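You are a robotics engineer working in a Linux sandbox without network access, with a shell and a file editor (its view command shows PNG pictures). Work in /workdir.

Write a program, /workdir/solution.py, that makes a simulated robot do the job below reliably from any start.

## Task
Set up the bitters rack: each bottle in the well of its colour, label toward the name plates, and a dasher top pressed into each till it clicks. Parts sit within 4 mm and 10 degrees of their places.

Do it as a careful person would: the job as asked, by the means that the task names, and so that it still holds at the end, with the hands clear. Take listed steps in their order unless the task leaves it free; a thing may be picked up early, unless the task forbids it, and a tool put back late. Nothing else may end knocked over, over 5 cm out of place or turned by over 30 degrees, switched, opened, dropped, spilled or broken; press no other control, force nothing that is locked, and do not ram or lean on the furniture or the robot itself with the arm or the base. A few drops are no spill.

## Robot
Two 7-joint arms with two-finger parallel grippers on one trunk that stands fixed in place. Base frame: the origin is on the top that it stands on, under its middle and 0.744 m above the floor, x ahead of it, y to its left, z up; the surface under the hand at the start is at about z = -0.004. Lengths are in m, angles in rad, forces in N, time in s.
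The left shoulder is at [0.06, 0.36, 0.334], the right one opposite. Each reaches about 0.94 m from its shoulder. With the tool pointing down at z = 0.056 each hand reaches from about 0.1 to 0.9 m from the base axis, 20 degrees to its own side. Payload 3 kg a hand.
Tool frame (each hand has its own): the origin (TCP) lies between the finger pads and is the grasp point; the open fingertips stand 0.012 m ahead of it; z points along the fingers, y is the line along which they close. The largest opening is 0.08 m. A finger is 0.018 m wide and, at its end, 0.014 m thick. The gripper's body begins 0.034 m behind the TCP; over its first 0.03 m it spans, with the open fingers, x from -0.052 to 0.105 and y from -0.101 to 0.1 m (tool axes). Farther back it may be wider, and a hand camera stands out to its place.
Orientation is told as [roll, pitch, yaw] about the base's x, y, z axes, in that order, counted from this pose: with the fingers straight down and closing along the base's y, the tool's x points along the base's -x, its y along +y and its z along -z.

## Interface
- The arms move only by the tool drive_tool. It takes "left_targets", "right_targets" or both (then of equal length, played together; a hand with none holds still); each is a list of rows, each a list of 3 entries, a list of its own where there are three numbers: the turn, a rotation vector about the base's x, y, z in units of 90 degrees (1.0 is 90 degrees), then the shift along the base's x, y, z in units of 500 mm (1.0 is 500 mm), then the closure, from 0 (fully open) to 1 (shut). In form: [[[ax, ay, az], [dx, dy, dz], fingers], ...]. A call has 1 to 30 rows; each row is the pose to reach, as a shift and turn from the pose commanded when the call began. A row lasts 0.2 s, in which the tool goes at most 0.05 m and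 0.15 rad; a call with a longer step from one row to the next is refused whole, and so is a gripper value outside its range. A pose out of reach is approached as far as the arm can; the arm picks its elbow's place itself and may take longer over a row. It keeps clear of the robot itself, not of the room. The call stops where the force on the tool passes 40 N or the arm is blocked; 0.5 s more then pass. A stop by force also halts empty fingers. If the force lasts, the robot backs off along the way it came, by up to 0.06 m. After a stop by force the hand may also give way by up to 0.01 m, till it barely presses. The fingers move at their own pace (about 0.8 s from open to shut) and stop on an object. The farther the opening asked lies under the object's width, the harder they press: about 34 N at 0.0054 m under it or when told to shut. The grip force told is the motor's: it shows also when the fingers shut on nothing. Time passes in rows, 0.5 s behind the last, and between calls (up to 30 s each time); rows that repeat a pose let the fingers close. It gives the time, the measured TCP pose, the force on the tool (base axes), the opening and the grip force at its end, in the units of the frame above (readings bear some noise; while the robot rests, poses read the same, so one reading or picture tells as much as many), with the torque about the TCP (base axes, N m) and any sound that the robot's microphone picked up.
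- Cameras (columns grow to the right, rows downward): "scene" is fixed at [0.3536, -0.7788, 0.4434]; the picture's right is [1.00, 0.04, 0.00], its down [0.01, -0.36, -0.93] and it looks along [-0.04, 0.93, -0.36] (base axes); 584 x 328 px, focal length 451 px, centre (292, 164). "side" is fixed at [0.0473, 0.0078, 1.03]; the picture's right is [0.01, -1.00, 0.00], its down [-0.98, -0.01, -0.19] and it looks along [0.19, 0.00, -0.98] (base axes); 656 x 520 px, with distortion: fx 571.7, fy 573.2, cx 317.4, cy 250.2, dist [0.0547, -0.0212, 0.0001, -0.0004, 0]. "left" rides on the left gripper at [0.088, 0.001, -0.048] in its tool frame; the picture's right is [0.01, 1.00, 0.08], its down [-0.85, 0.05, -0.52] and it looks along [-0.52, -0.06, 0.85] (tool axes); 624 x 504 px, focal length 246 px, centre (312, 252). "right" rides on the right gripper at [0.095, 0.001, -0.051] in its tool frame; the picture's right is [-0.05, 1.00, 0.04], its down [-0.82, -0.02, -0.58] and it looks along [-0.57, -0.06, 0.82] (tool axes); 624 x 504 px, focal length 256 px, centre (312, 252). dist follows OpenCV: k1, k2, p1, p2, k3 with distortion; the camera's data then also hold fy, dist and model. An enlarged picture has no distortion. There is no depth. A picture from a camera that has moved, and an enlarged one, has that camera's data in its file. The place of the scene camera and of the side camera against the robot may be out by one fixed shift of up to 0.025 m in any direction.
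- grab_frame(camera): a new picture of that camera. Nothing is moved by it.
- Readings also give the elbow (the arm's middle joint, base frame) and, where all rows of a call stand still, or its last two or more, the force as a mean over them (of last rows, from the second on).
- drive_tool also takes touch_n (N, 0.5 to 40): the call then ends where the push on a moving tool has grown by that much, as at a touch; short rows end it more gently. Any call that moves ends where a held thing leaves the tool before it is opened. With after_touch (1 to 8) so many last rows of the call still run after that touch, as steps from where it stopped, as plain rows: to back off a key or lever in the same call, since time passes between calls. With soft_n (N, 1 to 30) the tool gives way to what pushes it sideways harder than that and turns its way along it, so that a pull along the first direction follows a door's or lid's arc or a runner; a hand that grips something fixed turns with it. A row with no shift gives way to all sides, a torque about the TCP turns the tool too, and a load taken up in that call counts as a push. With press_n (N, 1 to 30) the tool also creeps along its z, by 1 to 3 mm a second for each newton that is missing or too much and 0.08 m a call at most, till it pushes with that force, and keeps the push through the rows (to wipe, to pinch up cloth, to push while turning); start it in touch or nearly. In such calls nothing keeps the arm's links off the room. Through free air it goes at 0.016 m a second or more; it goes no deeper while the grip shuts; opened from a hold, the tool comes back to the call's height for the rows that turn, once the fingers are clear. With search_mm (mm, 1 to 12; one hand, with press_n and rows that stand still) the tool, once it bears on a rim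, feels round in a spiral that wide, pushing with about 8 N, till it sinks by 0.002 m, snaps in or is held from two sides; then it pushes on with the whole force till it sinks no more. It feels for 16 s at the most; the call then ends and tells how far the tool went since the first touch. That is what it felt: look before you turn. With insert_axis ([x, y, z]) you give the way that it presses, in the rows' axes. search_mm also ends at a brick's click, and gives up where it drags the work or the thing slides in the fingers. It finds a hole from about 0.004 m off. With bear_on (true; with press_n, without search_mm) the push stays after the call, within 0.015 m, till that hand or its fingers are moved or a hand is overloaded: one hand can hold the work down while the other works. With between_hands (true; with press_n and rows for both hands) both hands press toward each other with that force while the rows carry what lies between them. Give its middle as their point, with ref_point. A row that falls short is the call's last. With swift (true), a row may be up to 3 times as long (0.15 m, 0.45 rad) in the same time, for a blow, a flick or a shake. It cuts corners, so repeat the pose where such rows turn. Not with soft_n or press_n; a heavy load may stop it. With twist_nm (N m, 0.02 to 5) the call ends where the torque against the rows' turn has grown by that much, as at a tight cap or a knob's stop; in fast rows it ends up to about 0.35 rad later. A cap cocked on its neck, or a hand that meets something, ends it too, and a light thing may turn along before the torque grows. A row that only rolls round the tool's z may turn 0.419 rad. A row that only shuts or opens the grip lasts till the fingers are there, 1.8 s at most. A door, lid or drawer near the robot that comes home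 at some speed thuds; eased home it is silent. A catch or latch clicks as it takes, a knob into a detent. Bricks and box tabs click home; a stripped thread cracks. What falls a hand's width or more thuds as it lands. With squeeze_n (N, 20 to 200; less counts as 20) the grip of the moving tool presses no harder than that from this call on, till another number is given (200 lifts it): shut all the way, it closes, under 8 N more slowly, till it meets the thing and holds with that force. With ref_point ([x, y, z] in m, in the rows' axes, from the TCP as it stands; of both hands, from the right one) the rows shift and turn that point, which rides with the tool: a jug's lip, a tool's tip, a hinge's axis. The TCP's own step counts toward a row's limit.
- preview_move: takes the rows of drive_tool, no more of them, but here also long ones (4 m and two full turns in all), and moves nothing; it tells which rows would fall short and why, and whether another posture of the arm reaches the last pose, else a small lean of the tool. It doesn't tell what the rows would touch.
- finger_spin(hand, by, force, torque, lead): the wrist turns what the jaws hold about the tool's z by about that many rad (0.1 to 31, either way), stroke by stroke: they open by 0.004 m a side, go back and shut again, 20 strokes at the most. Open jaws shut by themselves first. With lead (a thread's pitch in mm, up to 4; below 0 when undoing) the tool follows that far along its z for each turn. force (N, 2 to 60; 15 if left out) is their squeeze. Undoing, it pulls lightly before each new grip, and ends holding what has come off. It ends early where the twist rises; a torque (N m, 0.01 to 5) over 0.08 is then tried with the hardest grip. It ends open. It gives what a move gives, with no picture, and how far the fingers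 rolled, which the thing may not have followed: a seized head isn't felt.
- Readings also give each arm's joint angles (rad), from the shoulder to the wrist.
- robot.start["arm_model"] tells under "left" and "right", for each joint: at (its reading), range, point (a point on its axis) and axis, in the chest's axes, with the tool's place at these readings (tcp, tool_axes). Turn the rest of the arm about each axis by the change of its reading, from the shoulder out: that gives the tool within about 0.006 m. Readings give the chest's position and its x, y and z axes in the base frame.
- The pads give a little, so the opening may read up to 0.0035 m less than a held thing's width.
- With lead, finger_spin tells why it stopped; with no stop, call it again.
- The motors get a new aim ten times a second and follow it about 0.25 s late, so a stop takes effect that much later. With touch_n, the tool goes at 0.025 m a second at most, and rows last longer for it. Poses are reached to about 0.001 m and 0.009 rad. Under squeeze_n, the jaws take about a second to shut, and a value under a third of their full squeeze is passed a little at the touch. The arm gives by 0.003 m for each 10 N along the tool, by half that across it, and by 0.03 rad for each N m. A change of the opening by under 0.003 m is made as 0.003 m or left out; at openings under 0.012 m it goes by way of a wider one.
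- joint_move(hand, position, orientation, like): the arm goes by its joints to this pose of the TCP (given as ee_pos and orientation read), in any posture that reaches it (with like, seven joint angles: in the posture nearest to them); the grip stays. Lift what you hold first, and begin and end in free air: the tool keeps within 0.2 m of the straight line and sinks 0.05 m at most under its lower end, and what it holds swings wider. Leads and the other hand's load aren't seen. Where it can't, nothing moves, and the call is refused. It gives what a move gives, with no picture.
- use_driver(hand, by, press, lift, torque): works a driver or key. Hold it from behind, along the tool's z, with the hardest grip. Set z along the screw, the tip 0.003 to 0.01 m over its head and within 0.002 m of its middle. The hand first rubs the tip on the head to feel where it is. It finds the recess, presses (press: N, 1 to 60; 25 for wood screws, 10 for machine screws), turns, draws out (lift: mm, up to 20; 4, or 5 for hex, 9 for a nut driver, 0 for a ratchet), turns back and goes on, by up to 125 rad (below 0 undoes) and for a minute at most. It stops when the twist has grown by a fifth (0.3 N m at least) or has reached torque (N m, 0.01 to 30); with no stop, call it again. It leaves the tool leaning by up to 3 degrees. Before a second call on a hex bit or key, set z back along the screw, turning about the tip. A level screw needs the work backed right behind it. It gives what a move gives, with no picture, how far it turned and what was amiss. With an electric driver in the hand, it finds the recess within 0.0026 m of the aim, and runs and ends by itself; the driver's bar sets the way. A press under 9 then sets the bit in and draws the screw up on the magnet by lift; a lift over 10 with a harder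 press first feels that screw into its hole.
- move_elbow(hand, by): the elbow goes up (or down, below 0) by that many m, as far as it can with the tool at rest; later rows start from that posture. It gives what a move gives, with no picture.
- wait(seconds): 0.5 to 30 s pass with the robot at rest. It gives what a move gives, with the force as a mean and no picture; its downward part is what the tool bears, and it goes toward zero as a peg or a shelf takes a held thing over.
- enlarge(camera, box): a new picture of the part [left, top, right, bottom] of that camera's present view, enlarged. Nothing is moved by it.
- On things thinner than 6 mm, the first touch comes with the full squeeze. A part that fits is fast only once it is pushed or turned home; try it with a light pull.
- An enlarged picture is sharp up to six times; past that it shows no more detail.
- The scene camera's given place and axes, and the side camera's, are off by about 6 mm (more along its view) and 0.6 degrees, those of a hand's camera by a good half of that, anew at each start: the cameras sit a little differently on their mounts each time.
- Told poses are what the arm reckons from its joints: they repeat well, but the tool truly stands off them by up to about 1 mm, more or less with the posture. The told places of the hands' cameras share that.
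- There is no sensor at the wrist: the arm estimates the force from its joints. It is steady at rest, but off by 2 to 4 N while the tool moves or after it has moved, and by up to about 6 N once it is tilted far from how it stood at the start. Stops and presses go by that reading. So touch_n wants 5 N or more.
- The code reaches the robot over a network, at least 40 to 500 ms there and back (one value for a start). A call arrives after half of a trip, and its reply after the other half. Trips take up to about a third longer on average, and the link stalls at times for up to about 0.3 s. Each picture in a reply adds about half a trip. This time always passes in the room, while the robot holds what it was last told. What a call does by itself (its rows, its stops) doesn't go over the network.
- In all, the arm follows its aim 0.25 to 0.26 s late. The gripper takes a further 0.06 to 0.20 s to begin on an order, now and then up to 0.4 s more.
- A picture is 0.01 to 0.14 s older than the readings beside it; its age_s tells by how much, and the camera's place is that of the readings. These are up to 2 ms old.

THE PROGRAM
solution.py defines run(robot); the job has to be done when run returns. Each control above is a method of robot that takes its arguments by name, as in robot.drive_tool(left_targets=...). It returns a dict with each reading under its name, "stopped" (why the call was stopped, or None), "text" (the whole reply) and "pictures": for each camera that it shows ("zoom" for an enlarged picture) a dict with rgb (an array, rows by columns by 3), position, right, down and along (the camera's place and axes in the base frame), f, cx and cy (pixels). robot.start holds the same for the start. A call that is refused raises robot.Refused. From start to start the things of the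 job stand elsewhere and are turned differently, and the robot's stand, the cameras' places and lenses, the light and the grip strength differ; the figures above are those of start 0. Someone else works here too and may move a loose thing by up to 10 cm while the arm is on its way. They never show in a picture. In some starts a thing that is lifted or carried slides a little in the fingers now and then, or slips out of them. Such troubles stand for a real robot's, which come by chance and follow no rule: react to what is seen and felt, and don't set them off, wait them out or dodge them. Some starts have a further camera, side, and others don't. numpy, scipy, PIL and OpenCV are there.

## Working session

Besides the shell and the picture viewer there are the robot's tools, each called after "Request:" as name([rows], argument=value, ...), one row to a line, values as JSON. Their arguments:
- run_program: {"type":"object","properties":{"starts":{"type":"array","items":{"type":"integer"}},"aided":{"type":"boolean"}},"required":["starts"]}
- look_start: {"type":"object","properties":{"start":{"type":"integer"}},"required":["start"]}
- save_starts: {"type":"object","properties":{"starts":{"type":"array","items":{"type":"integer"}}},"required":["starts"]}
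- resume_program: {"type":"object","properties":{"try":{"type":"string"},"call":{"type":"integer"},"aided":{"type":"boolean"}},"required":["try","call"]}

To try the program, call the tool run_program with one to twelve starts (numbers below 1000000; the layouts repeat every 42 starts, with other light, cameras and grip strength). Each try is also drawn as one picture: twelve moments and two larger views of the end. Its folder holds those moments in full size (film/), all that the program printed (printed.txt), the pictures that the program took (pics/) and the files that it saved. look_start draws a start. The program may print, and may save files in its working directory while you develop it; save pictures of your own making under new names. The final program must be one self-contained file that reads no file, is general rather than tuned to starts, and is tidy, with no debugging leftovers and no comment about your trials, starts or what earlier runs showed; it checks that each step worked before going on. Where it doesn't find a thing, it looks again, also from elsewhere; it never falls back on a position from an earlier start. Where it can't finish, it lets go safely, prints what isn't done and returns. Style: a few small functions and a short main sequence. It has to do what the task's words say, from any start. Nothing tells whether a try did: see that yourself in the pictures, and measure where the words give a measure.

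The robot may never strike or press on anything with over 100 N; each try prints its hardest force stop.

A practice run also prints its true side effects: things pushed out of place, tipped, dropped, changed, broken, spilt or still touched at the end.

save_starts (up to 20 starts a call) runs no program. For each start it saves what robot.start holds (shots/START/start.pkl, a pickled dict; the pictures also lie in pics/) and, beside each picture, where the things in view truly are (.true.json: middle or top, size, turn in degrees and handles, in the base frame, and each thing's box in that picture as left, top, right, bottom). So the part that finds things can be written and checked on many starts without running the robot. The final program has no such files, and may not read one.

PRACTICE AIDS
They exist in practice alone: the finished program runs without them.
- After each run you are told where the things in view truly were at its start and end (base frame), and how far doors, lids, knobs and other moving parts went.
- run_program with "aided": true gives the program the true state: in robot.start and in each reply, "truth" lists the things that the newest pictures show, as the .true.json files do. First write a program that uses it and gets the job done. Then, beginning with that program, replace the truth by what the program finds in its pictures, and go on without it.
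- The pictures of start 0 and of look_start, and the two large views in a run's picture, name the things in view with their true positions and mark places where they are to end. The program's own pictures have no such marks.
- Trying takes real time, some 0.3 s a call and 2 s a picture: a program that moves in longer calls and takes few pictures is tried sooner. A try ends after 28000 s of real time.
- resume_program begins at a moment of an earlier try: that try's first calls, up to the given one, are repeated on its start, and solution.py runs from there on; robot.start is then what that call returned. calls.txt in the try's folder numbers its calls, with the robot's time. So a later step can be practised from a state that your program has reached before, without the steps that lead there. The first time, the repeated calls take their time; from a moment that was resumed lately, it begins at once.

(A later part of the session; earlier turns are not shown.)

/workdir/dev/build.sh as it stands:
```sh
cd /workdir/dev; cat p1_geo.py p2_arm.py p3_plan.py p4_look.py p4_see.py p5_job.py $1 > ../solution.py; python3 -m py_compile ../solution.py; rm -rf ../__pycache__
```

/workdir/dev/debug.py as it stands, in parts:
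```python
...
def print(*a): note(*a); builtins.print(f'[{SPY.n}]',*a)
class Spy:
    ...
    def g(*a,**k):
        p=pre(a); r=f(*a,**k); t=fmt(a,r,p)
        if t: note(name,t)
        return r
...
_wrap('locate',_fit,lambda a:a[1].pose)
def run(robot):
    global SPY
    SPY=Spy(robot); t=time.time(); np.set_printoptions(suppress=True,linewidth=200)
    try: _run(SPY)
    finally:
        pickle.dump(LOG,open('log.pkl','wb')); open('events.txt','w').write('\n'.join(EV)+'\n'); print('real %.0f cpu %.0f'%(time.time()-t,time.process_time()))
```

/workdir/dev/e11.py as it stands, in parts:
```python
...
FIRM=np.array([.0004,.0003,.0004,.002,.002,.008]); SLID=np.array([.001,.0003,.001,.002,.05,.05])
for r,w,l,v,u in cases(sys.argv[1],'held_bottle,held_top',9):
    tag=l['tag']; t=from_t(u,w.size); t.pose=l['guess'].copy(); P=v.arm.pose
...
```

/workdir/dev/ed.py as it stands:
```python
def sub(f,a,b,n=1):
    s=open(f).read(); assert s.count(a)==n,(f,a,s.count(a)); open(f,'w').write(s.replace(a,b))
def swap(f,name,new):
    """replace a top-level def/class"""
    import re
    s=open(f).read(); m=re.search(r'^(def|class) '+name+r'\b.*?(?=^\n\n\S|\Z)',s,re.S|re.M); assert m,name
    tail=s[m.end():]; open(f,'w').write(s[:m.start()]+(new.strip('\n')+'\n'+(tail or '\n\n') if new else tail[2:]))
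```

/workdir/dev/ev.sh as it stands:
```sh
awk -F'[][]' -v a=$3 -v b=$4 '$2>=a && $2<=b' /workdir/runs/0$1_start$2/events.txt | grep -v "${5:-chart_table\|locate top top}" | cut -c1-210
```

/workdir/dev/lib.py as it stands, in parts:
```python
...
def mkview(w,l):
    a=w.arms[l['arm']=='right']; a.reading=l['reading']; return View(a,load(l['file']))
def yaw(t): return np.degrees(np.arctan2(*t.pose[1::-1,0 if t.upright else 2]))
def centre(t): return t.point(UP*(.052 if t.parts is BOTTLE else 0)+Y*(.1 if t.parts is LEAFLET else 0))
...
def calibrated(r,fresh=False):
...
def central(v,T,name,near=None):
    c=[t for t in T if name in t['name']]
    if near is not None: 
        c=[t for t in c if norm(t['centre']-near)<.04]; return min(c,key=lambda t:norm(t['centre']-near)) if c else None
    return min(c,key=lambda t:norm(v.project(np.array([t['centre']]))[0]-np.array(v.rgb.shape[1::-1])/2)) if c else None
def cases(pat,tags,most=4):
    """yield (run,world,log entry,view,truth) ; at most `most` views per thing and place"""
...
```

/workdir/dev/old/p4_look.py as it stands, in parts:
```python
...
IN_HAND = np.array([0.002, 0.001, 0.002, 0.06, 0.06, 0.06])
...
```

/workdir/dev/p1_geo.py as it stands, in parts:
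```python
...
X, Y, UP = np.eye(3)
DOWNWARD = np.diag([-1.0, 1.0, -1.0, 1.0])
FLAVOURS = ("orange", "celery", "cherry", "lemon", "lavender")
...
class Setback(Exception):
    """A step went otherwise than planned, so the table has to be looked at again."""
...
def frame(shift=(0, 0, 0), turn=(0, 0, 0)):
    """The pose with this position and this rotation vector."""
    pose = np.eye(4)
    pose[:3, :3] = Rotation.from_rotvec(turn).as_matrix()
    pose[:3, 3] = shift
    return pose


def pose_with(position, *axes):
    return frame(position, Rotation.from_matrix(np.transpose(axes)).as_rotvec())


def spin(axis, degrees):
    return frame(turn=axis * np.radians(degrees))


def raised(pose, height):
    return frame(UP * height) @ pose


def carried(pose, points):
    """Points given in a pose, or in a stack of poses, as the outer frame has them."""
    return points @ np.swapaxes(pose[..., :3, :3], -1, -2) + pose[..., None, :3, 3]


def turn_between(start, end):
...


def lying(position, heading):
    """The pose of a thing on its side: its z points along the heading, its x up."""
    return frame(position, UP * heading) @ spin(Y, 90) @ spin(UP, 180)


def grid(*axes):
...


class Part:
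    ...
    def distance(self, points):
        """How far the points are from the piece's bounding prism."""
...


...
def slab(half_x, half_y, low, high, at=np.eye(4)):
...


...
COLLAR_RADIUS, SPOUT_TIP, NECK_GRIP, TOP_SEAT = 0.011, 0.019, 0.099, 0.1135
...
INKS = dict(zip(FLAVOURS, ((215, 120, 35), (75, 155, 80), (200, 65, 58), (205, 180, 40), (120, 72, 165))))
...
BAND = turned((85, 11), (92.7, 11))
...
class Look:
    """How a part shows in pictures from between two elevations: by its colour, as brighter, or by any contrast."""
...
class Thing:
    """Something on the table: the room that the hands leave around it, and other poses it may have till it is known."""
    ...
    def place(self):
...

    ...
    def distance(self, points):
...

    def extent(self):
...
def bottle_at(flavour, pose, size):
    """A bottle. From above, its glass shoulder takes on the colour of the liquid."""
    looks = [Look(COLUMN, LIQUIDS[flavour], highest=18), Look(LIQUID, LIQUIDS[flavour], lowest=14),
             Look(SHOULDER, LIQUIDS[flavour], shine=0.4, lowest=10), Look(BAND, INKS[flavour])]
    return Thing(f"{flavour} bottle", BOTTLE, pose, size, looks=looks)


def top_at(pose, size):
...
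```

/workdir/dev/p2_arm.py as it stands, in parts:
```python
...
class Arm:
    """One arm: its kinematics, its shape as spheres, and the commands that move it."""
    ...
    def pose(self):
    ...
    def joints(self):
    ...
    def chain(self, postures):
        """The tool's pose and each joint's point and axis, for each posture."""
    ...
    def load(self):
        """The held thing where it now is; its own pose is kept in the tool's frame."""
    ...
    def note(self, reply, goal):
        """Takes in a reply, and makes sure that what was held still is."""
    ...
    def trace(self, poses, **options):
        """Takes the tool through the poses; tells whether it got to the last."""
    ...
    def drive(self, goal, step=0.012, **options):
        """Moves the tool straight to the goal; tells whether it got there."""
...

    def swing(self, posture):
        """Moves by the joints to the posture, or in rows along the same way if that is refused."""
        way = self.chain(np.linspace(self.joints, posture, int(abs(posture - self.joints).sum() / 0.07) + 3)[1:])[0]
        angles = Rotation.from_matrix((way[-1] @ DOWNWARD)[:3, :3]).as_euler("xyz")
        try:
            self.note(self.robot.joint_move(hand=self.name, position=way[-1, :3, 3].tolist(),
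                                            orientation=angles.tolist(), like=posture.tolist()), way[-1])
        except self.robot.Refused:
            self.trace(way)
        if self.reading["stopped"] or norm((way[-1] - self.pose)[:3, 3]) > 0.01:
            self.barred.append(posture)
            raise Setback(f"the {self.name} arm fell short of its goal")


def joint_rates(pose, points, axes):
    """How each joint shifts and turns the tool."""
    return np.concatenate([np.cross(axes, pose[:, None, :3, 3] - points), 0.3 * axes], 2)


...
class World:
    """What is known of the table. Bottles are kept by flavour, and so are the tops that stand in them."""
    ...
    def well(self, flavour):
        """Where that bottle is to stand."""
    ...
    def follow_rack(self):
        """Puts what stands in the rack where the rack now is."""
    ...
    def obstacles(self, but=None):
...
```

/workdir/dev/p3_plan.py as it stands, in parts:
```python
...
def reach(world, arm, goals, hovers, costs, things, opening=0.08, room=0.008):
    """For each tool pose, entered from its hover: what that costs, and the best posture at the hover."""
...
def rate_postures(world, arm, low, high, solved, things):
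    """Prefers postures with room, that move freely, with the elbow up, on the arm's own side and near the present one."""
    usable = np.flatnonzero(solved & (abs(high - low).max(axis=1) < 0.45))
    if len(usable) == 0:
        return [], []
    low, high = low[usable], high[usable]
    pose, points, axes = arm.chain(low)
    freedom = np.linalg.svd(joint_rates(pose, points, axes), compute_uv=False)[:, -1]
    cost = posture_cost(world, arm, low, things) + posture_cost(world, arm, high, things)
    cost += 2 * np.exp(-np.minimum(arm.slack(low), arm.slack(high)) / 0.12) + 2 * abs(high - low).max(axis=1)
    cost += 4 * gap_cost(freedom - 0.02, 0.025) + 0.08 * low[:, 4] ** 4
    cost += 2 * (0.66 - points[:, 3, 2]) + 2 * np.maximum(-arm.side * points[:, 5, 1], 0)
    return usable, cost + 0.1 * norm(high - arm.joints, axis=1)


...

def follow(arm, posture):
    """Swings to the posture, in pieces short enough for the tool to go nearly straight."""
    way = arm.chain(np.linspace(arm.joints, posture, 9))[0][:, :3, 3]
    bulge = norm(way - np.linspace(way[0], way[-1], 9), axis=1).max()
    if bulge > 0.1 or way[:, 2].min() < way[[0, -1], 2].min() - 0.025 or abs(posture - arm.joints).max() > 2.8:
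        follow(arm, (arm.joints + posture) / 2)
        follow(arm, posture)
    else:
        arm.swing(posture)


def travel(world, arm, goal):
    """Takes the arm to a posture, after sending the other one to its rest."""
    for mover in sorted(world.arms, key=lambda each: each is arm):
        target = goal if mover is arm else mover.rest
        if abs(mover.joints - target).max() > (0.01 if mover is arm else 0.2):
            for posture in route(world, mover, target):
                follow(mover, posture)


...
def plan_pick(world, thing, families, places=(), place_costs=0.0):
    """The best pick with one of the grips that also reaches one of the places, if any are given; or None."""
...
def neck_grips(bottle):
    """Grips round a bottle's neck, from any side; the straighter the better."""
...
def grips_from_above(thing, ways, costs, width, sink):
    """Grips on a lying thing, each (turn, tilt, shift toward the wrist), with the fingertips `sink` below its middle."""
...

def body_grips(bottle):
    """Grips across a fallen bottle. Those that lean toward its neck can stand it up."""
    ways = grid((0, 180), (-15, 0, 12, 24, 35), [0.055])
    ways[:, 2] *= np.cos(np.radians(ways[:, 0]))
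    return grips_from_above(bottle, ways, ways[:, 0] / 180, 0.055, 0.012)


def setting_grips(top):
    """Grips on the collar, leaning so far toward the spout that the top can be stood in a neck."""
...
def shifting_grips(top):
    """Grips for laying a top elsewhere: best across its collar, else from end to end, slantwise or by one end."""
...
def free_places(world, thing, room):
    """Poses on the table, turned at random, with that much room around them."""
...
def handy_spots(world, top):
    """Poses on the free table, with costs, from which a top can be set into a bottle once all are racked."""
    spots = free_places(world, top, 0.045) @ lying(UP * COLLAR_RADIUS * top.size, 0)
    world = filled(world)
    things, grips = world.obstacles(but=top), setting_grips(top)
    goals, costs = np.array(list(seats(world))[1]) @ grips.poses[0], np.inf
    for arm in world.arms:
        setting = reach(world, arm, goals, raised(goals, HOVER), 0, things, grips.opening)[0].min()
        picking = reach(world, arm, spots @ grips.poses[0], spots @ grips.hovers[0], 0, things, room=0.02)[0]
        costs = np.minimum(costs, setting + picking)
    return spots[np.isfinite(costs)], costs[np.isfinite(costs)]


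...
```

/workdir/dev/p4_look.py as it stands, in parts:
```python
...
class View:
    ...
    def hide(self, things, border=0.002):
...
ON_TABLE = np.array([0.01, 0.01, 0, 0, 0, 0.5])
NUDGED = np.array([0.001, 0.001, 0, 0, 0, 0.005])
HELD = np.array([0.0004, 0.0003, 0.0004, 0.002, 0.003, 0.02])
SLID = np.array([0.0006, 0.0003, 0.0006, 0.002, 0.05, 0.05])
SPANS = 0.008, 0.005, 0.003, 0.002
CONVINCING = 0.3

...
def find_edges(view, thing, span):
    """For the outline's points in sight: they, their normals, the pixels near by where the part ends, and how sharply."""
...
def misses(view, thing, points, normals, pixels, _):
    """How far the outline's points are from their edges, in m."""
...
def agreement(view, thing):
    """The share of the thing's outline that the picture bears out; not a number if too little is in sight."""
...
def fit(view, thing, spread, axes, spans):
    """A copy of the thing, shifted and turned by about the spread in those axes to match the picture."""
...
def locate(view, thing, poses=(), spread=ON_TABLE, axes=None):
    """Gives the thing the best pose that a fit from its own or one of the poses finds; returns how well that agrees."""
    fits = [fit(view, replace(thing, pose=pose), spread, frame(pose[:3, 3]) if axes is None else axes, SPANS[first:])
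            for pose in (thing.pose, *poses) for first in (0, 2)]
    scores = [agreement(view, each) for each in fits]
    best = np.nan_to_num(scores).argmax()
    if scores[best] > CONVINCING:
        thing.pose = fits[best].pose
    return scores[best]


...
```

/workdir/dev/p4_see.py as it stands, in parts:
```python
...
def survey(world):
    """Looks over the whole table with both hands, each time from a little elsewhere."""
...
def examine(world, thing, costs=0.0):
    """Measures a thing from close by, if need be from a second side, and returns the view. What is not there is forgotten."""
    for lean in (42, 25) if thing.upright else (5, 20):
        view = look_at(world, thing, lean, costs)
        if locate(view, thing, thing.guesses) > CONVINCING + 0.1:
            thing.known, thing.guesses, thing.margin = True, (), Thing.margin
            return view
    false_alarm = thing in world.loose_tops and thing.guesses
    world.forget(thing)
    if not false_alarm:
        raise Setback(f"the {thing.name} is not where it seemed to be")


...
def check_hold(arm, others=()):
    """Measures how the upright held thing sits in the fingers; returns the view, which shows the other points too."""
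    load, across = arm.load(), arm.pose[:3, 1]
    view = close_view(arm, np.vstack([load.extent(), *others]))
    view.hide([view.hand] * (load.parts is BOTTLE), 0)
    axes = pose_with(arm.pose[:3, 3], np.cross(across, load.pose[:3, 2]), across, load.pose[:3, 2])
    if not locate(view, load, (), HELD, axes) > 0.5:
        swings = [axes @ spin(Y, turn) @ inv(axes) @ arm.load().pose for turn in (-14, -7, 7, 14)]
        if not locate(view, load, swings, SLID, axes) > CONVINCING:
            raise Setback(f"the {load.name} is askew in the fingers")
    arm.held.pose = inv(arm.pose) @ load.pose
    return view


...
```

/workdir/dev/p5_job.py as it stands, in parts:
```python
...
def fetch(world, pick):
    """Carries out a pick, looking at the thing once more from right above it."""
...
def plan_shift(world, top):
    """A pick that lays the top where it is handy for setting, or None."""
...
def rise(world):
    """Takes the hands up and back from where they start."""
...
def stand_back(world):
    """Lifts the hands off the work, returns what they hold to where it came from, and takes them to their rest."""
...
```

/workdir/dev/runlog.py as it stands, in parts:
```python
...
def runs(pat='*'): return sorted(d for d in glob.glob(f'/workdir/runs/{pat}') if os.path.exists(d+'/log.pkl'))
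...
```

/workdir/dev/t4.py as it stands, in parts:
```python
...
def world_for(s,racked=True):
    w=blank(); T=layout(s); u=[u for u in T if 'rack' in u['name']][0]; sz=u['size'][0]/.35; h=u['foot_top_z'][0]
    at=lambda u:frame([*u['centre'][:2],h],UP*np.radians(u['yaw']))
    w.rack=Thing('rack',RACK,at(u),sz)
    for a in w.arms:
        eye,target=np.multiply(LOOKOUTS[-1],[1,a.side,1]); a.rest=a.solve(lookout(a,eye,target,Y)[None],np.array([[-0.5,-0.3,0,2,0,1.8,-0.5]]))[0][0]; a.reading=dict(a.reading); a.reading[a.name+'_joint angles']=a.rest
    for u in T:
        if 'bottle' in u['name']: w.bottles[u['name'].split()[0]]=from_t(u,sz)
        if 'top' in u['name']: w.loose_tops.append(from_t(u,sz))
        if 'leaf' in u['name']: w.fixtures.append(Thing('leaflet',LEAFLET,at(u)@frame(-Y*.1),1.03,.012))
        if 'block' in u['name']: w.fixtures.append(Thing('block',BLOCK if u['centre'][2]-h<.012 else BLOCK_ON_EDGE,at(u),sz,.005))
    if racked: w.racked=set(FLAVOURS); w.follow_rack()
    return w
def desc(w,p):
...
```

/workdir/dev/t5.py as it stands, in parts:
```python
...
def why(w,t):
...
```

```bash
cd /workdir/dev; sh ev.sh 18 12 392 430 zzz; cat > t7.py <<'E'
from t4 import *
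exec(open('t5.py').read().split('for s,c in')[0].split('\n',1)[1])
for s,call in ((12,410),(5,521),(9,696)):
    L=pickle.load(open(f'/workdir/runs/018_start{s}/log.pkl','rb')); P=[l for l in L if l['call']<=call and l['fits']][-1]['fits'][-1][2]
    w=world_for(s); P[2,3]=w.height+.011*w.size; t=top_at(P,w.size); w.loose_tops=[t]; print(s,t.place,yaw(t)); why(w,t)
    print([desc(w,plan_pick(w,t,shifting_grips(t))) for k in range(3)],[desc(w,plan_shift(w,t)) for k in range(3)],len(handy_spots(w,t)[0]))
E
OMP_NUM_THREADS=1 python3 t7.py
```

```text
[408] chart_table {'rack': 6.5, 'leaflet': 12.1, 'block': [6.8, 5.9], 'lavender': [3.2, 2.1], 'lemon': [4.9, 3.1], 'cherry': [1.9, 1.3], 'celery': [4.9, 3.3], 'orange': [2.6, 1.6], 'tops': [4.6, 0.1]}
[410] locate top top 0.61 [-5.8  8.8  2.1] [ 30.7 -15.6 123.1]
[410] Setback: no further top is in sight and within reach.
[427] chart_table {'rack': 6.4, 'leaflet': 12.4, 'block': [6.6, 5.7], 'lavender': [3.2, 2.1], 'lemon': [4.9, 3.1], 'cherry': [1.9, 1.3], 'celery': [4.9, 3.3], 'orange': [2.6, 1.6], 'tops': [4.6, 0.1]}
[429] locate top top 0.66 [-5.5  8.8  2.1] [ 31.  -15.3 124.3]
[429] Setback: no further top is in sight and within reach.
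12 [ 0.12 -0.08  0.01] 126.0834992951214
   3.6 left table [ -6.   -19.81   9.     3.  ] 45.0 [-0.25  0.66 -0.71] [0.93 0.36 0.  ] [0. 0. 7.]
   3.6 left table [ -6.   -19.81   9.     3.  ] 45.0 [-0.42  0.57 -0.71] [0.81 0.59 0.  ] [0. 0. 7.]
   3.6 left table [ -6.   -28.04   9.     3.  ] 45.0 [-0.07  0.7  -0.71] [0.99 0.11 0.  ] [0. 0. 7.]
['l c4 t10 o0 r2', 'l c4 t10 o0 r2', 'l c4 t10 o0 r2'] ['--', '--', '--'] 0
5 [ 0.45 -0.18  0.01] -78.33027305475625
   -9.6 left cherry bottle [-41.   0. -58.  16.] 20.0 [ 0.32 -0.11 -0.94] [-0.31 -0.95  0.  ] [0. 0. 7.]
   -9.6 right cherry bottle [-41.   0. -58.  16.] 20.0 [ 0.32 -0.11 -0.94] [-0.31 -0.95  0.  ] [0. 0. 7.]
   -13.6 left cherry bottle [  0. -72. -82.  31.] 10.0 [ 0.17  0.04 -0.98] [ 0.2  -0.98  0.  ] [0. 0. 6.]
['--', '--', '--'] ['--', '--', '--'] 153
9 [ 0.08 -0.01  0.  ] -129.12976433423717
   3.1 left table [  6.   -19.19   9.     3.  ] 22.0 [-0.3  -0.22 -0.93] [ 0.59 -0.81  0.  ] [18. 13.  7.]
   3.1 right table [  6.   -19.19   9.     3.  ] 22.0 [-0.3  -0.22 -0.93] [ 0.59 -0.81  0.  ] [18. 13.  7.]
   2.7 left table [ 94.67   2.99 -59.11  24.  ] 27.0 [-0.29 -0.35 -0.89] [ 0.78 -0.63 -0.  ] [14. 18.  7.]
['r c9 t27 o23 r2', 'r c9 t27 o23 r2', 'r c9 t27 o23 r2'] ['r c18 t22 o23 r1', 'r c18 t22 o23 r1', 'r c18 t22 o23 r1'] 150
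```

View /workdir/runs/018_start5/film/11_1427s.png

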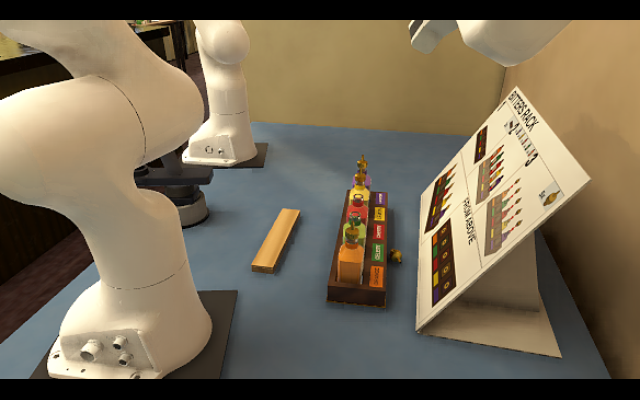

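```bash
cd /workdir/dev; OMP_NUM_THREADS=1 python3 pic.py 4 400 18/9:287,303,271,96,701,419 18/12:410,513
```

```text
(no output)
```

View /workdir/view/a.jpg

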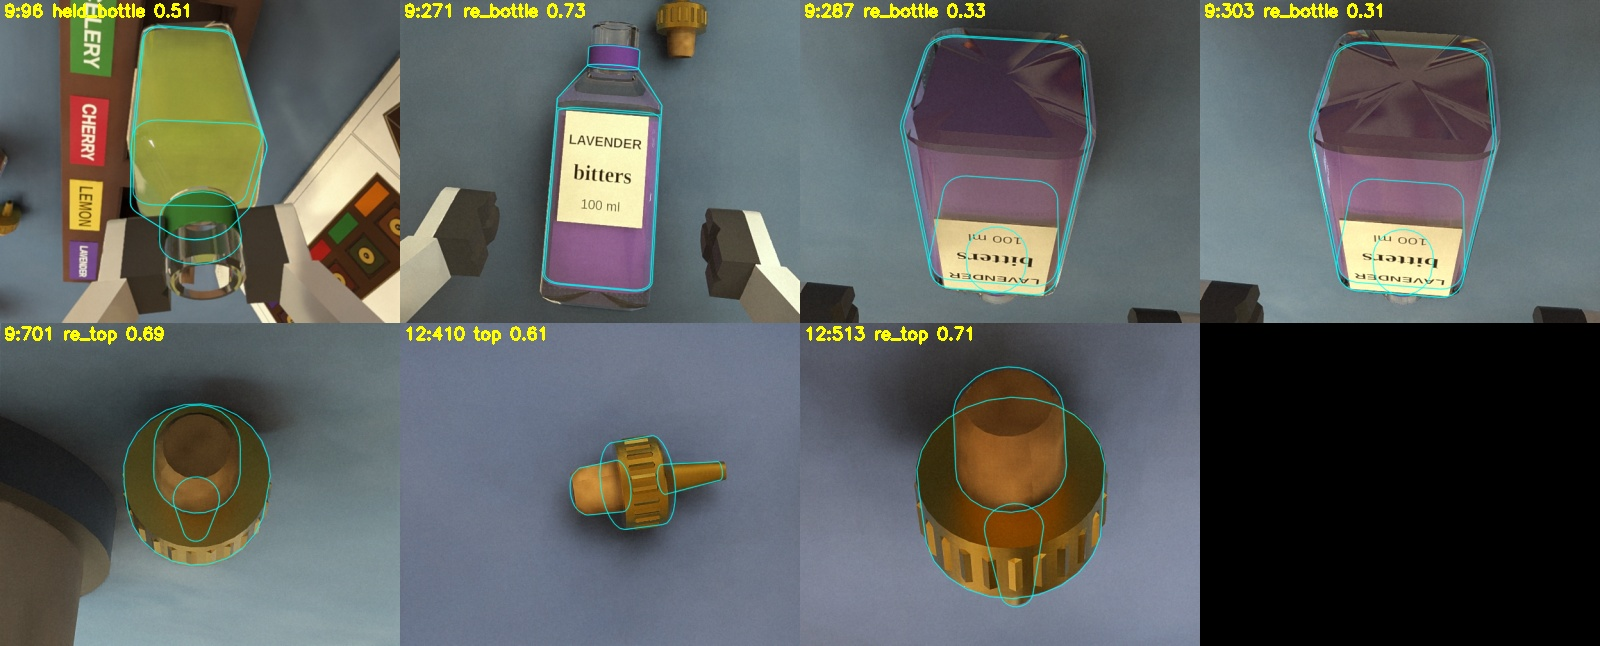

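```bash
cd /workdir/dev; python3 - <<'E'
from ed import *
sub('p1_geo.py','Look(BAND, INKS[flavour])]','Look(BAND, INKS[flavour], lowest=-35)]')
E
cat > e15.py <<'E'
from lib import *
import lib
def fine(view,thing,s):
    e=find_edges(view,thing,.0025); return np.mean(e[3]/(1+(misses(view,thing,*e)/s)**2)) if len(e[3])>25 else np.nan
R=[]
for r,w,l,v,u in cases('018,015','top',2):
    if u['tilt']<45: continue
    v.hide([v.hand]+v.others); g=l['guess'][:3,3].copy(); o=[]
    for height,lift in ((COLLAR_RADIUS,0),(.013,28)):
        g[2]=w.height+height*w.size
        F=[fit(v,top_at(lying(g,h)@spin(Y,lift),w.size),ON_TABLE,frame(g),(.008,.005,.003,.002,.0012)[k:]) for h in np.arange(8)*np.pi/4 for k in (0,)]
        o.append([np.nanmax([0]+[agreement(v,f) for f in F]),np.nanmax([0]+[fine(v,f,.0007) for f in F]),np.nanmax([0]+[fine(v,f,.0004) for f in F])])
    o=np.array(o); R.append([u['tilt'],*o[0],*(o[0]-o[1])])
    if (o[0]-o[1]).min()<.03 or u['tilt']<80: print(r[-10:],l['call'],u['tilt'],o[0],o[1],((g-u['centre'])*1000).round())
R=np.array(R); print(len(R)); print(np.percentile(R[R[:,0]>80],[0,5,25,50,90],axis=0))
E
OMP_NUM_THREADS=1 python3 e15.py
```

```text
18_start12 48 91 [0.43 0.33 0.23] [0.38 0.31 0.22] [ 4. -9.  2.]
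18_start12 246 91 [0.34 0.3  0.22] [0.67 0.57 0.46] [ 6. -9.  2.]
18_start12 410 91 [0.39 0.33 0.23] [0.64 0.56 0.43] [ 6. -9.  2.]
018_start9 54 91 [0.74 0.7  0.61] [0.82 0.73 0.63] [4. 2. 2.]
018_start9 132 91 [0.74 0.71 0.62] [0.8  0.72 0.62] [4. 2. 2.]
15_start10 370 91 [0.31 0.31 0.25] [0.34 0.32 0.24] [12. 10.  2.]
15_start11 57 91 [0.79 0.71 0.61] [0.79 0.7  0.59] [-3. -2.  2.]
15_start12 42 91 [0.33 0.29 0.19] [0.33 0.29 0.2 ] [ 4. -9.  2.]
15_start12 241 91 [0.33 0.29 0.2 ] [0.31 0.27 0.19] [  3. -12.   2.]
15_start12 244 91 [0.41 0.32 0.2 ] [0.4  0.31 0.22] [ 4. -9.  2.]
15_start12 586 91 [0.36 0.3  0.22] [0.34 0.31 0.22] [ 5. 13.  2.]
015_start9 57 91 [0.74 0.69 0.6 ] [0.8  0.73 0.63] [4. 2. 2.]
198
[[91.    0.31  0.29  0.19 -0.34 -0.27 -0.24]
 [91.    0.73  0.67  0.56  0.02  0.01  0.01]
 [91.    0.78  0.71  0.61  0.16  0.16  0.16]
 [91.    0.81  0.74  0.64  0.18  0.2   0.22]
 [91.    0.87  0.78  0.69  0.22  0.24  0.27]]
```

```bash
cd /workdir/dev; sed -i 's/(.008,.005,.003,.002,.0012)\[k:\]/(.014,.008,.005,.003,.002,.0012)[k:]/' e15.py; OMP_NUM_THREADS=1 python3 e15.py > /tmp/e15.txt &
cd /workdir/dev; cat > e16.py <<'E'
from lib import *
C=[]
for r in runs('018*')+runs('015*'):
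    w,L=calibrated(r)
    for l in L:
        if l['tag']!='held_bottle' or not l['fits']: continue
        v=mkview(w,l); a=v.arm; n,t0=l['fits'][0][:2]; u=central(None,l['truth'],n.split()[0],t0[:3]@[0,0,.052,1])
        if not u: continue
        across=a.pose[:3,1]; axes=pose_with(a.pose[:3,3],np.cross(across,t0[:3,2]),across,t0[:3,2]); v.hide([v.hand],0)
        C.append((r[-10:]+' %d'%l['call'],w,v,bottle_at(n.split()[0],t0,w.size),u,axes))
def ev(f,u,axes):
    return [(centre(f)-u['centre'])@axes[:3,0]*1000,(yaw(f)-u['yaw']+45)%90-45,np.degrees(np.arccos(min(1,f.pose[2,2])))-u['tilt']]
E0=np.array([ev(b,u,axes) for n,w,v,b,u,axes in C]); print(len(C),'prior',np.median(E0,0),np.percentile(abs(E0),[50,80,95,100],axis=0).T.round(1).tolist())
for sp,spans,sl in (([.0004,.0003,.0004,.002,.003,.1],(.005,.003,.002),1),([.0005,.0003,.001,.002,.01,.1],(.005,.003,.002),1),([.0005,.0003,.001,.002,.01,.1],(.005,.003,.002,.0012),1),([.0015,.0003,.0015,.002,.03,.1],(.005,.003,.002,.0012),1),([.0005,.0003,.001,.002,.03,.1],(.005,.003,.002,.0012),1),([.0005,.0003,.001,.002,.03,.03],(.005,.003,.002,.0012),1),([.0005,.001,.001,.01,.03,.1],(.005,.003,.002,.0012),1)):
    E=[];S=[]
    for n,w,v,b,u,axes in C:
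        P=[b.pose]+[axes@spin(ax,t)@inv(axes)@b.pose for ax in (Y,UP) for t in (-10,10)]*sl
        F=[fit(v,replace(b,pose=p),np.array(sp),axes,spans) for p in P]; sc=np.nan_to_num([agreement(v,f) for f in F]); sc[1:]-=.05
        E.append(ev(F[sc.argmax()],u,axes)); S.append(sc.max())
    E=np.array(E); print(sp,spans,np.median(E,0),np.percentile(abs(E),[50,80,95,100],axis=0).T.round(1).tolist(),np.percentile(S,[0,5,50]))
E
OMP_NUM_THREADS=1 python3 e16.py; wait; cat /tmp/e15.txt
```

```text
82 prior [-2.15  0.01  0.13] [[2.2, 3.6, 4.6, 15.4], [1.4, 3.7, 6.4, 12.5], [0.2, 0.3, 0.8, 14.7]]
[0.0004, 0.0003, 0.0004, 0.002, 0.003, 0.1] (0.005, 0.003, 0.002) [-1.19 -0.06  0.21] [[1.2, 2.8, 4.0, 7.4], [1.1, 2.7, 4.2, 14.2], [0.3, 0.4, 0.9, 4.9]] [0.33 0.47 0.6 ]
[0.0005, 0.0003, 0.001, 0.002, 0.01, 0.1] (0.005, 0.003, 0.002) [-1.03 -0.15  0.61] [[1.0, 2.1, 3.4, 7.1], [0.9, 2.1, 3.0, 8.2], [0.7, 1.1, 1.6, 4.6]] [0.35 0.52 0.62]
[0.0005, 0.0003, 0.001, 0.002, 0.01, 0.1] (0.005, 0.003, 0.002, 0.0012) [-0.93 -0.18  0.58] [[0.9, 2.1, 3.4, 7.7], [0.8, 1.9, 2.9, 8.2], [0.6, 1.1, 1.7, 4.7]] [0.33 0.49 0.63]
[0.0015, 0.0003, 0.0015, 0.002, 0.03, 0.1] (0.005, 0.003, 0.002, 0.0012) [-0.54  0.13  0.59] [[0.9, 1.8, 2.4, 4.6], [0.6, 1.4, 3.1, 7.2], [0.6, 1.2, 2.3, 3.5]] [0.48 0.52 0.63]
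[0.0005, 0.0003, 0.001, 0.002, 0.03, 0.1] (0.005, 0.003, 0.002, 0.0012) [-0.94  0.05  0.79] [[1.1, 2.0, 3.2, 4.8], [0.7, 1.8, 3.1, 5.2], [0.8, 1.4, 2.3, 3.2]] [0.46 0.52 0.63]
[0.0005, 0.0003, 0.001, 0.002, 0.03, 0.03] (0.005, 0.003, 0.002, 0.0012) [-1.02 -0.23  0.78] [[1.2, 2.1, 3.3, 4.7], [1.2, 1.8, 3.2, 5.6], [0.8, 1.4, 2.5, 3.7]] [0.46 0.53 0.63]
[0.0005, 0.001, 0.001, 0.01, 0.03, 0.1] (0.005, 0.003, 0.002, 0.0012) [-0.99 -0.22  0.78] [[1.2, 2.0, 2.7, 4.8], [0.9, 1.8, 2.9, 5.1], [0.8, 1.4, 2.3, 2.6]] [0.49 0.53 0.64]
018_start9 54 91 [0.75 0.7  0.62] [0.82 0.73 0.63] [4. 2. 2.]
018_start9 132 91 [0.77 0.71 0.62] [0.81 0.72 0.62] [4. 2. 2.]
15_start11 57 91 [0.8  0.71 0.61] [0.79 0.7  0.59] [-3. -2.  2.]
015_start9 57 91 [0.74 0.69 0.6 ] [0.79 0.73 0.63] [4. 2. 2.]
198
[[91.    0.73  0.67  0.56 -0.07 -0.04 -0.03]
 [91.    0.76  0.69  0.59  0.11  0.13  0.13]
 [91.    0.78  0.72  0.62  0.15  0.17  0.17]
 [91.    0.81  0.74  0.65  0.18  0.2   0.22]
 [91.    0.86  0.78  0.69  0.22  0.24  0.27]]
```

```bash
cd /workdir/dev; python3 - <<'E'
from ed import *
sub('p4_look.py','''HELD = np.array([0.0004, 0.0003, 0.0004, 0.002, 0.003, 0.02])
SLID = np.array([0.0006, 0.0003, 0.0006, 0.002, 0.05, 0.05])
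SPANS = 0.008, 0.005, 0.003, 0.002
''','''IN_HAND = np.array([0.0015, 0.0006, 0.0015, 0.005, 0.03, 0.1])
SPANS = 0.014, 0.008, 0.005, 0.003, 0.002, 0.0012
''')
sub('p4_look.py','''    best = np.nan_to_num(scores).argmax()
''','''    aslant = np.array([0.3 < each.pose[2, 2] < 0.95 for each in fits])
    best = (np.nan_to_num(scores) - 0.1 * aslant).argmax()
''')
sub('p4_see.py','''    if not locate(view, load, (), HELD, axes) > 0.5:
        swings = [axes @ spin(Y, turn) @ inv(axes) @ arm.load().pose for turn in (-14, -7, 7, 14)]
        if not locate(view, load, swings, SLID, axes) > CONVINCING:
            raise Setback(f"the {load.name} is askew in the fingers")
''','''    slips = [spin(Y, turn) for turn in (-25, -10, 10, 25)] + [spin(UP, turn) for turn in (-10, 10)]
    if not locate(view, load, axes @ slips @ inv(axes) @ load.pose, IN_HAND, axes) > CONVINCING:
        raise Setback(f"the {load.name} is askew in the fingers")
''')
sub('p4_see.py','''        if locate(view, thing, thing.guesses) > CONVINCING + 0.1:''','''        if locate(view, thing, thing.guesses, NUDGED if thing in world.tops.values() else ON_TABLE) > CONVINCING + 0.1:''')
swap('p3_plan.py','body_grips','''
def body_grips(bottle):
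    """Grips across a fallen bottle. Those that lean toward its neck can stand it up."""
    ways = np.vstack([grid([180], (-32, -24, -15, 0, 20), [-0.058]), grid([0], (0, 20, 38, 45), [0.066])])
    return grips_from_above(bottle, ways, np.zeros(len(ways)), 0.055, 0.009)
''')
sub('p3_plan.py','things, grips = world.obstacles(but=top), setting_grips(top)','things, grips = world.obstacles(but=top), setting_grips(replace(top, pose=spots[0]))')
sub('p3_plan.py','0.08 * low[:, 4] ** 4','0.08 * (low[:, 0] ** 4 + low[:, 4] ** 4)')
E
cat > t8.py <<'E'
from t4 import *
R=np.random.default_rng(int(sys.argv[2])); mode=sys.argv[1]; out=[]
for s in range(int(sys.argv[2])%2,42,2):
    if mode=='b':
        w=world_for(s,False); F=list(w.bottles); k=R.integers(len(F)); w.racked={f for f in FLAVOURS[:FLAVOURS.index(F[k])] if f in F}; w.follow_rack(); b=w.bottles[F[k]]; p=b.place.copy()
        for i in range(50):
            h=R.uniform(0,6.3); b.pose=lying(p+UP*.02*w.size,h)@frame(UP*.025)
            if min(o.distance(b.extent()).min() for o in w.obstacles(but=b)[:-2])>0: break
        t0=time.time(); pl=free_places(w,b,.06); g=body_grips(b); a=plan_pick(w,b,[g],pl)
        out.append(f'{s}:'+(desc(w,a) if a else 'ASIS '+desc(w,plan_pick(w,b,[g]))+str((b.place[:2].round(2),round(yaw(b))))))
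    else:
        w=world_for(s); t=w.loose_tops[R.integers(len(w.loose_tops))]; p=t.place.copy(); w.loose_tops=[t]
        for i in range(50):
            a=R.uniform(0,6.3); t.pose=lying(p+R.uniform(.05,.1)*np.array([np.cos(a),np.sin(a),0]),R.uniform(0,6.3))
            if min(o.distance(t.extent()).min() for o in w.obstacles(but=t)[:-2])>0.01: break
        for f in FLAVOURS: w.bottles.setdefault(f,bottle_at(f,w.well(f),w.size))
        a=plan_shift(w,t); out.append(f'{s}:'+(desc(w,a) if a else 'NO '+desc(w,plan_pick(w,t,shifting_grips(t)))+str((t.place[:2].round(2),round(yaw(t)),(inv(w.rack.pose)@t.pose)[:2,3].round(3)))))
print(' | '.join(out))
E
sed -i 's/if racked: w.racked=set(FLAVOURS); w.follow_rack()/if racked: w.bottles={f:bottle_at(f,w.well(f),sz) for f in FLAVOURS}; w.racked=set(FLAVOURS)/' t4.py
export OMP_NUM_THREADS=1; (python3 t8.py b 0; python3 t8.py b 1) > /tmp/b.txt 2>&1 & (python3 t8.py t 0;python3 t8.py t 1); wait; cat /tmp/b.txt
```

```text
0:l c12 t10 o0 r2 | 2:l c12 t30 o0 r2 | 4:r c12 t30 o0 r2 | 6:r c12 t38 o0 r2 | 8:l c13 t25 o0 r2 | 10:l c17 t25 o0 r2 | 12:l c20 t27 o24 r2 | 14:r c15 t45 o0 r2 | 16:l c13 t45 o0 r1 | 18:r c12 t45 o0 r2 | 20:l c14 t18 o0 r2 | 22:l c11 t25 o0 r2 | 24:r c14 t45 o0 r1 | 26:l c13 t30 o0 r2 | 28:r c14 t30 o0 r1 | 30:r c11 t30 o0 r1 | 32:r c12 t20 o0 r2 | 34:r c14 t45 o0 r1 | 36:l c12 t20 o0 r2 | 38:r c13 t38 o0 r3 | 40:r c11 t10 o0 r2
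1:r c13 t10 o0 r2 | 3:r c12 t38 o0 r1 | 5:l c11 t20 o0 r1 | 7:r c12 t10 o0 r2 | 9:r c12 t45 o0 r1 | 11:l c15 t25 o0 r2 | 13:l c11 t30 o0 r2 | 15:r c11 t38 o0 r2 | 17:r c19 t22 o23 r2 | 19:r c12 t25 o0 r2 | 21:l c15 t10 o0 r2 | 23:r c12 t38 o0 r2 | 25:l c14 t10 o0 r2 | 27:r c11 t20 o0 r1 | 29:r c11 t25 o0 r2 | 31:l c11 t20 o0 r2 | 33:r c11 t30 o0 r2 | 35:l c12 t45 o0 r2 | 37:r c12 t10 o0 r2 | 39:l c12 t10 o0 r2 | 41:l c12 t45 o0 r2
0:ASIS --(array([ 0.04, -0.12]), 15) | 2:l c3 t45 o64 r1 | 4:l c8 t38 o64 r2 | 6:ASIS --(array([0.22, 0.33]), -141) | 8:l c9 t45 o64 r2 | 10:ASIS r c5 t20 o58 r2(array([ 0.41, -0.4 ]), -22) | 12:l c6 t15 o60 r1 | 14:ASIS --(array([0.41, 0.35]), -51) | 16:ASIS --(array([0.24, 0.41]), -97) | 18:r c4 t15 o59 r2 | 20:ASIS --(array([0.17, 0.07]), -165) | 22:ASIS --(array([ 0.14, -0.01]), 108) | 24:l c3 t15 o58 r3 | 26:r c9 t45 o65 r1 | 28:r c7 t15 o58 r2 | 30:l c10 t0 o58 r2 | 32:l c3 t24 o59 r2 | 34:r c3 t45 o65 r1 | 36:l c10 t0 o58 r2 | 38:ASIS --(array([0.03, 0.16]), 140) | 40:l c7 t38 o67 r1
1:ASIS --(array([0.37, 0.42]), -17) | 3:r c7 t45 o66 r2 | 5:r c8 t0 o58 r3 | 7:l c7 t15 o59 r2 | 9:ASIS --(array([0.52, 0.36]), -162) | 11:ASIS --(array([ 0.24, -0.26]), 10) | 13:ASIS --(array([0.12, 0.18]), -166) | 15:l c3 t24 o58 r2 | 17:r c7 t15 o56 r2 | 19:l c7 t0 o58 r2 | 21:ASIS --(array([ 0.1 , -0.19]), 146) | 23:r c5 t15 o58 r2 | 25:ASIS --(array([0.53, 0.33]), -89) | 27:r c5 t45 o68 r1 | 29:l c9 t0 o58 r2 | 31:r c4 t45 o65 r2 | 33:ASIS --(array([0.29, 0.24]), -165) | 35:r c3 t45 o68 r1 | 37:l c4 t24 o58 r2 | 39:l c4 t45 o67 r1 | 41:l c3 t45 o66 r1
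```

```bash
cd /workdir/dev; sed -i 's/w.racked={f for f in FLAVOURS\[:FLAVOURS.index(F\[k\])\] if f in F}/w.racked=set(F)-{F[k]}/' t8.py
export OMP_NUM_THREADS=1; python3 t8.py b 0 > /tmp/b.txt 2>&1 & python3 t8.py b 1; wait; cat /tmp/b.txt
```

```text
1:ASIS --(array([0.37, 0.42]), -17) | 3:r c7 t45 o66 r2 | 5:r c9 t0 o58 r3 | 7:l c7 t15 o59 r2 | 9:ASIS --(array([0.52, 0.36]), -162) | 11:ASIS --(array([ 0.24, -0.26]), 10) | 13:ASIS --(array([0.12, 0.18]), -166) | 15:l c3 t24 o58 r2 | 17:r c7 t15 o56 r2 | 19:l c7 t0 o58 r2 | 21:ASIS --(array([ 0.1 , -0.19]), 146) | 23:ASIS r c4 t20 o58 r1(array([ 0.39, -0.32]), 73) | 25:ASIS --(array([0.53, 0.33]), -89) | 27:r c4 t45 o68 r1 | 29:l c9 t0 o58 r2 | 31:r c2 t24 o57 r2 | 33:r c9 t0 o58 r2 | 35:r c3 t45 o68 r1 | 37:l c4 t24 o58 r2 | 39:r c8 t0 o58 r2 | 41:ASIS --(array([ 0.2 , -0.43]), -135)
0:ASIS --(array([ 0.04, -0.12]), 15) | 2:l c3 t45 o64 r1 | 4:l c9 t38 o64 r2 | 6:ASIS --(array([0.22, 0.33]), -141) | 8:l c9 t45 o64 rNOWAY | 10:ASIS r c5 t20 o58 r2(array([ 0.41, -0.4 ]), -22) | 12:l c4 t24 o60 r2 | 14:ASIS --(array([0.41, 0.35]), -51) | 16:ASIS --(array([0.24, 0.41]), -97) | 18:r c5 t15 o59 r2 | 20:ASIS --(array([0.17, 0.07]), -165) | 22:ASIS --(array([ 0.14, -0.01]), 108) | 24:l c3 t15 o58 r3 | 26:r c9 t45 o65 r1 | 28:l c3 t45 o66 r1 | 30:l c10 t0 o58 r2 | 32:l c2 t24 o59 r2 | 34:r c3 t45 o65 r1 | 36:l c11 t0 o58 r2 | 38:ASIS --(array([0.03, 0.16]), 140) | 40:l c7 t45 o67 r1
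```

```bash
cd /workdir/dev; cat > t9.py <<'E'
from t4 import *
for s,c,h in ((1,(.37,.42),-17),(11,(.24,-.26),10),(6,(.22,.33),-141),(13,(.12,.18),-166)):
    w=world_for(s); b=w.bottles['lemon']; b.pose=lying(np.r_[c,w.height+.02*w.size],np.radians(h)); g=body_grips(b); arm=w.arms[c[1]<0]
    hand=arm.hand(g.opening); C=carried(b.pose@g.poses,hand[:,:3]); obs=w.obstacles(but=b)
    G=np.array([o.distance(C)-hand[:,3]-o.margin for o in obs])
    print(s,[(obs[G[:,k].min(1).argmin()].name,round(G[:,k].min()*1000)) for k in range(len(C))])
    print([reach(w,a,b.pose@g.poses,b.pose@g.hovers,g.costs,obs,g.opening)[0].round() for a in w.arms])
E
OMP_NUM_THREADS=1 python3 t9.py
```

```text
1 [('leaflet', -33), ('leaflet', -25), ('orange bottle', -13), ('orange bottle', -10), ('orange bottle', -7), ('orange bottle', -10), ('orange bottle', -13), ('orange bottle', -10), ('orange bottle', -10)]
[array([inf, inf, inf, inf, inf, inf, inf, inf, inf]), array([inf, inf, inf, inf, inf, inf, inf, inf, inf])]
11 [('orange bottle', -10), ('orange bottle', -10), ('orange bottle', -16), ('orange bottle', -26), ('orange bottle', -24), ('orange bottle', -23), ('orange bottle', -10), ('rack', -11), ('rack', -12)]
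[array([inf, inf, inf, inf, inf, inf, inf, inf, inf]), array([inf, inf, inf, inf, inf, inf, inf, inf, inf])]
6 [('guard', -35), ('guard', -35), ('guard', -35), ('guard', -35), ('guard', -35), ('guard', -34), ('robot', -34), ('robot', -34), ('robot', -34)]
[array([inf, inf, inf, inf, inf, inf, inf, inf, inf]), array([inf, inf, inf, inf, inf, inf, inf, inf, inf])]
13 [('guard', -4), ('guard', -7), ('guard', -9), ('guard', -10), ('guard', -17), ('guard', -10), ('guard', -4), ('guard', 3), ('robot', 4)]
[array([inf, inf, inf, inf, inf, inf, inf, inf, inf]), array([inf, inf, inf, inf, inf, inf, inf, inf, inf])]
```

```bash
cd /workdir/dev; python3 - <<'E'
from ed import *
s=open('p2_arm.py').read(); a=s.index('    def swing(self, posture):'); b=s.index('def joint_rates')
s=s[:a]+'''    def glide(self, posture):
        """Moves slowly, in rows, along the way that the joints would take to the posture."""
        way = self.chain(np.linspace(self.joints, posture, 200))[0]
        rows = np.cumsum(np.maximum(norm(np.diff(way[:, :3, 3], axis=0), axis=1) / 0.018,
                                    norm(turn_between(way[:-1], way[1:]), axis=1) / 0.09))
        self.trace(way[1:][np.searchsorted(rows, np.linspace(0, rows[-1], int(rows[-1]) + 2)[1:])])

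    def swing(self, posture):
        """Moves to the posture: by the joints, but gliding with a load or where that is refused."""
        goal = self.chain(posture[None])[0][0]
        angles = Rotation.from_matrix((goal @ DOWNWARD)[:3, :3]).as_euler("xyz")
        if self.held:
            self.glide(posture)
        try:
            if not self.held or abs(self.joints - posture).max() > 0.15:
                self.note(self.robot.joint_move(hand=self.name, position=goal[:3, 3].tolist(),
                                                orientation=angles.tolist(), like=posture.tolist()), goal)
        except self.robot.Refused:
            self.glide(posture)
        if self.reading["stopped"] or norm((goal - self.pose)[:3, 3]) > 0.01:
            self.barred.append(posture)
            raise Setback(f"the {self.name} arm fell short of its goal")


'''+s[b:]
open('p2_arm.py','w').write(s)
sub('p3_plan.py','''    if bulge > 0.1 or way[:, 2].min() < way[[0, -1], 2].min() - 0.025 or abs(posture - arm.joints).max() > 2.8:
        follow(arm, (arm.joints + posture) / 2)
        follow(arm, posture)
''','''    sag = way[[0, -1], 2].min() - way[:, 2].min()
    if bulge > 0.1 or sag > 0.025 or abs(posture - start).max() > (1.0 if arm.held else 2.8):
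        follow(arm, start, (start + posture) / 2)
        follow(arm, (start + posture) / 2, posture)
''')
sub('p3_plan.py','def follow(arm, posture):','def follow(arm, start, posture):')
sub('p3_plan.py','way = arm.chain(np.linspace(arm.joints, posture, 9))','way = arm.chain(np.linspace(start, posture, 9))')
sub('p3_plan.py','follow(mover, posture)','follow(mover, mover.joints, posture)')
sub('debug.py','def run(robot):','''_glide=Arm.glide
def _g(s,p):
    _glide(s,p); d=abs(s.joints-p).max(); e=norm(s.chain(p[None])[0][0,:3,3]-s.pose[:3,3])
    if d>.4 or e>.005: note('glide off',round(d,2),round(e,3),p.round(2),s.joints.round(2))
Arm.glide=_g
def run(robot):''')
E
cat > probe2.py <<'E'
def run(robot):
    unseen = Thing("unseen", [slab(200, 900, 0, 290)], frame(X * 0.62))
    world = World([Arm(robot, "left"), Arm(robot, "right")], [unseen])
    rise(world); stand_back(world)
    sw=Arm.swing
    def swing(s,p):
        t=s.robot.wait(seconds=.5)['time'] if 0 else max(a.reading['time'] for a in world.arms); P=s.pose; j=s.joints; sw(s,p)
        print('swing %.1fs d %.2f turn %.2f dj %.2f off %.2f'%(s.reading['time']-t,norm((s.pose-P)[:3,3]),norm(turn_between(P,s.pose)),abs(j-s.joints).max(),abs(p-s.joints).max()))
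    survey(world)
    b=world.bottles['lavender']; examine(world,b); g=neck_grips(b); g.costs=abs(g.costs-2.25)*10
    Arm.swing=swing
    arm=fetch(world,plan_pick(world,b,[g])); arm.drive(raised(arm.aim,.1)); P=arm.aim
    for a in (0,30,60,90,90,0):
        Q=min((P@spin(Y,k*a) for k in (-1,1)),key=lambda Q:Q[2,2]); arm.drive(Q); r=robot.wait(seconds=1)
        T=robot.grab_frame(camera=arm.name)['truth']; print(a,[u['tilt'] for u in T if 'lav' in u['name']],np.degrees(np.arccos(arm.load().pose[2,2])).round(),r[arm.name+'_contact_force'],r[arm.name+'_ft_torque'],r[arm.name+'_finger_force'])
    stand_back(world)
E
sh build.sh probe2.py
```

```text
(no output)
```

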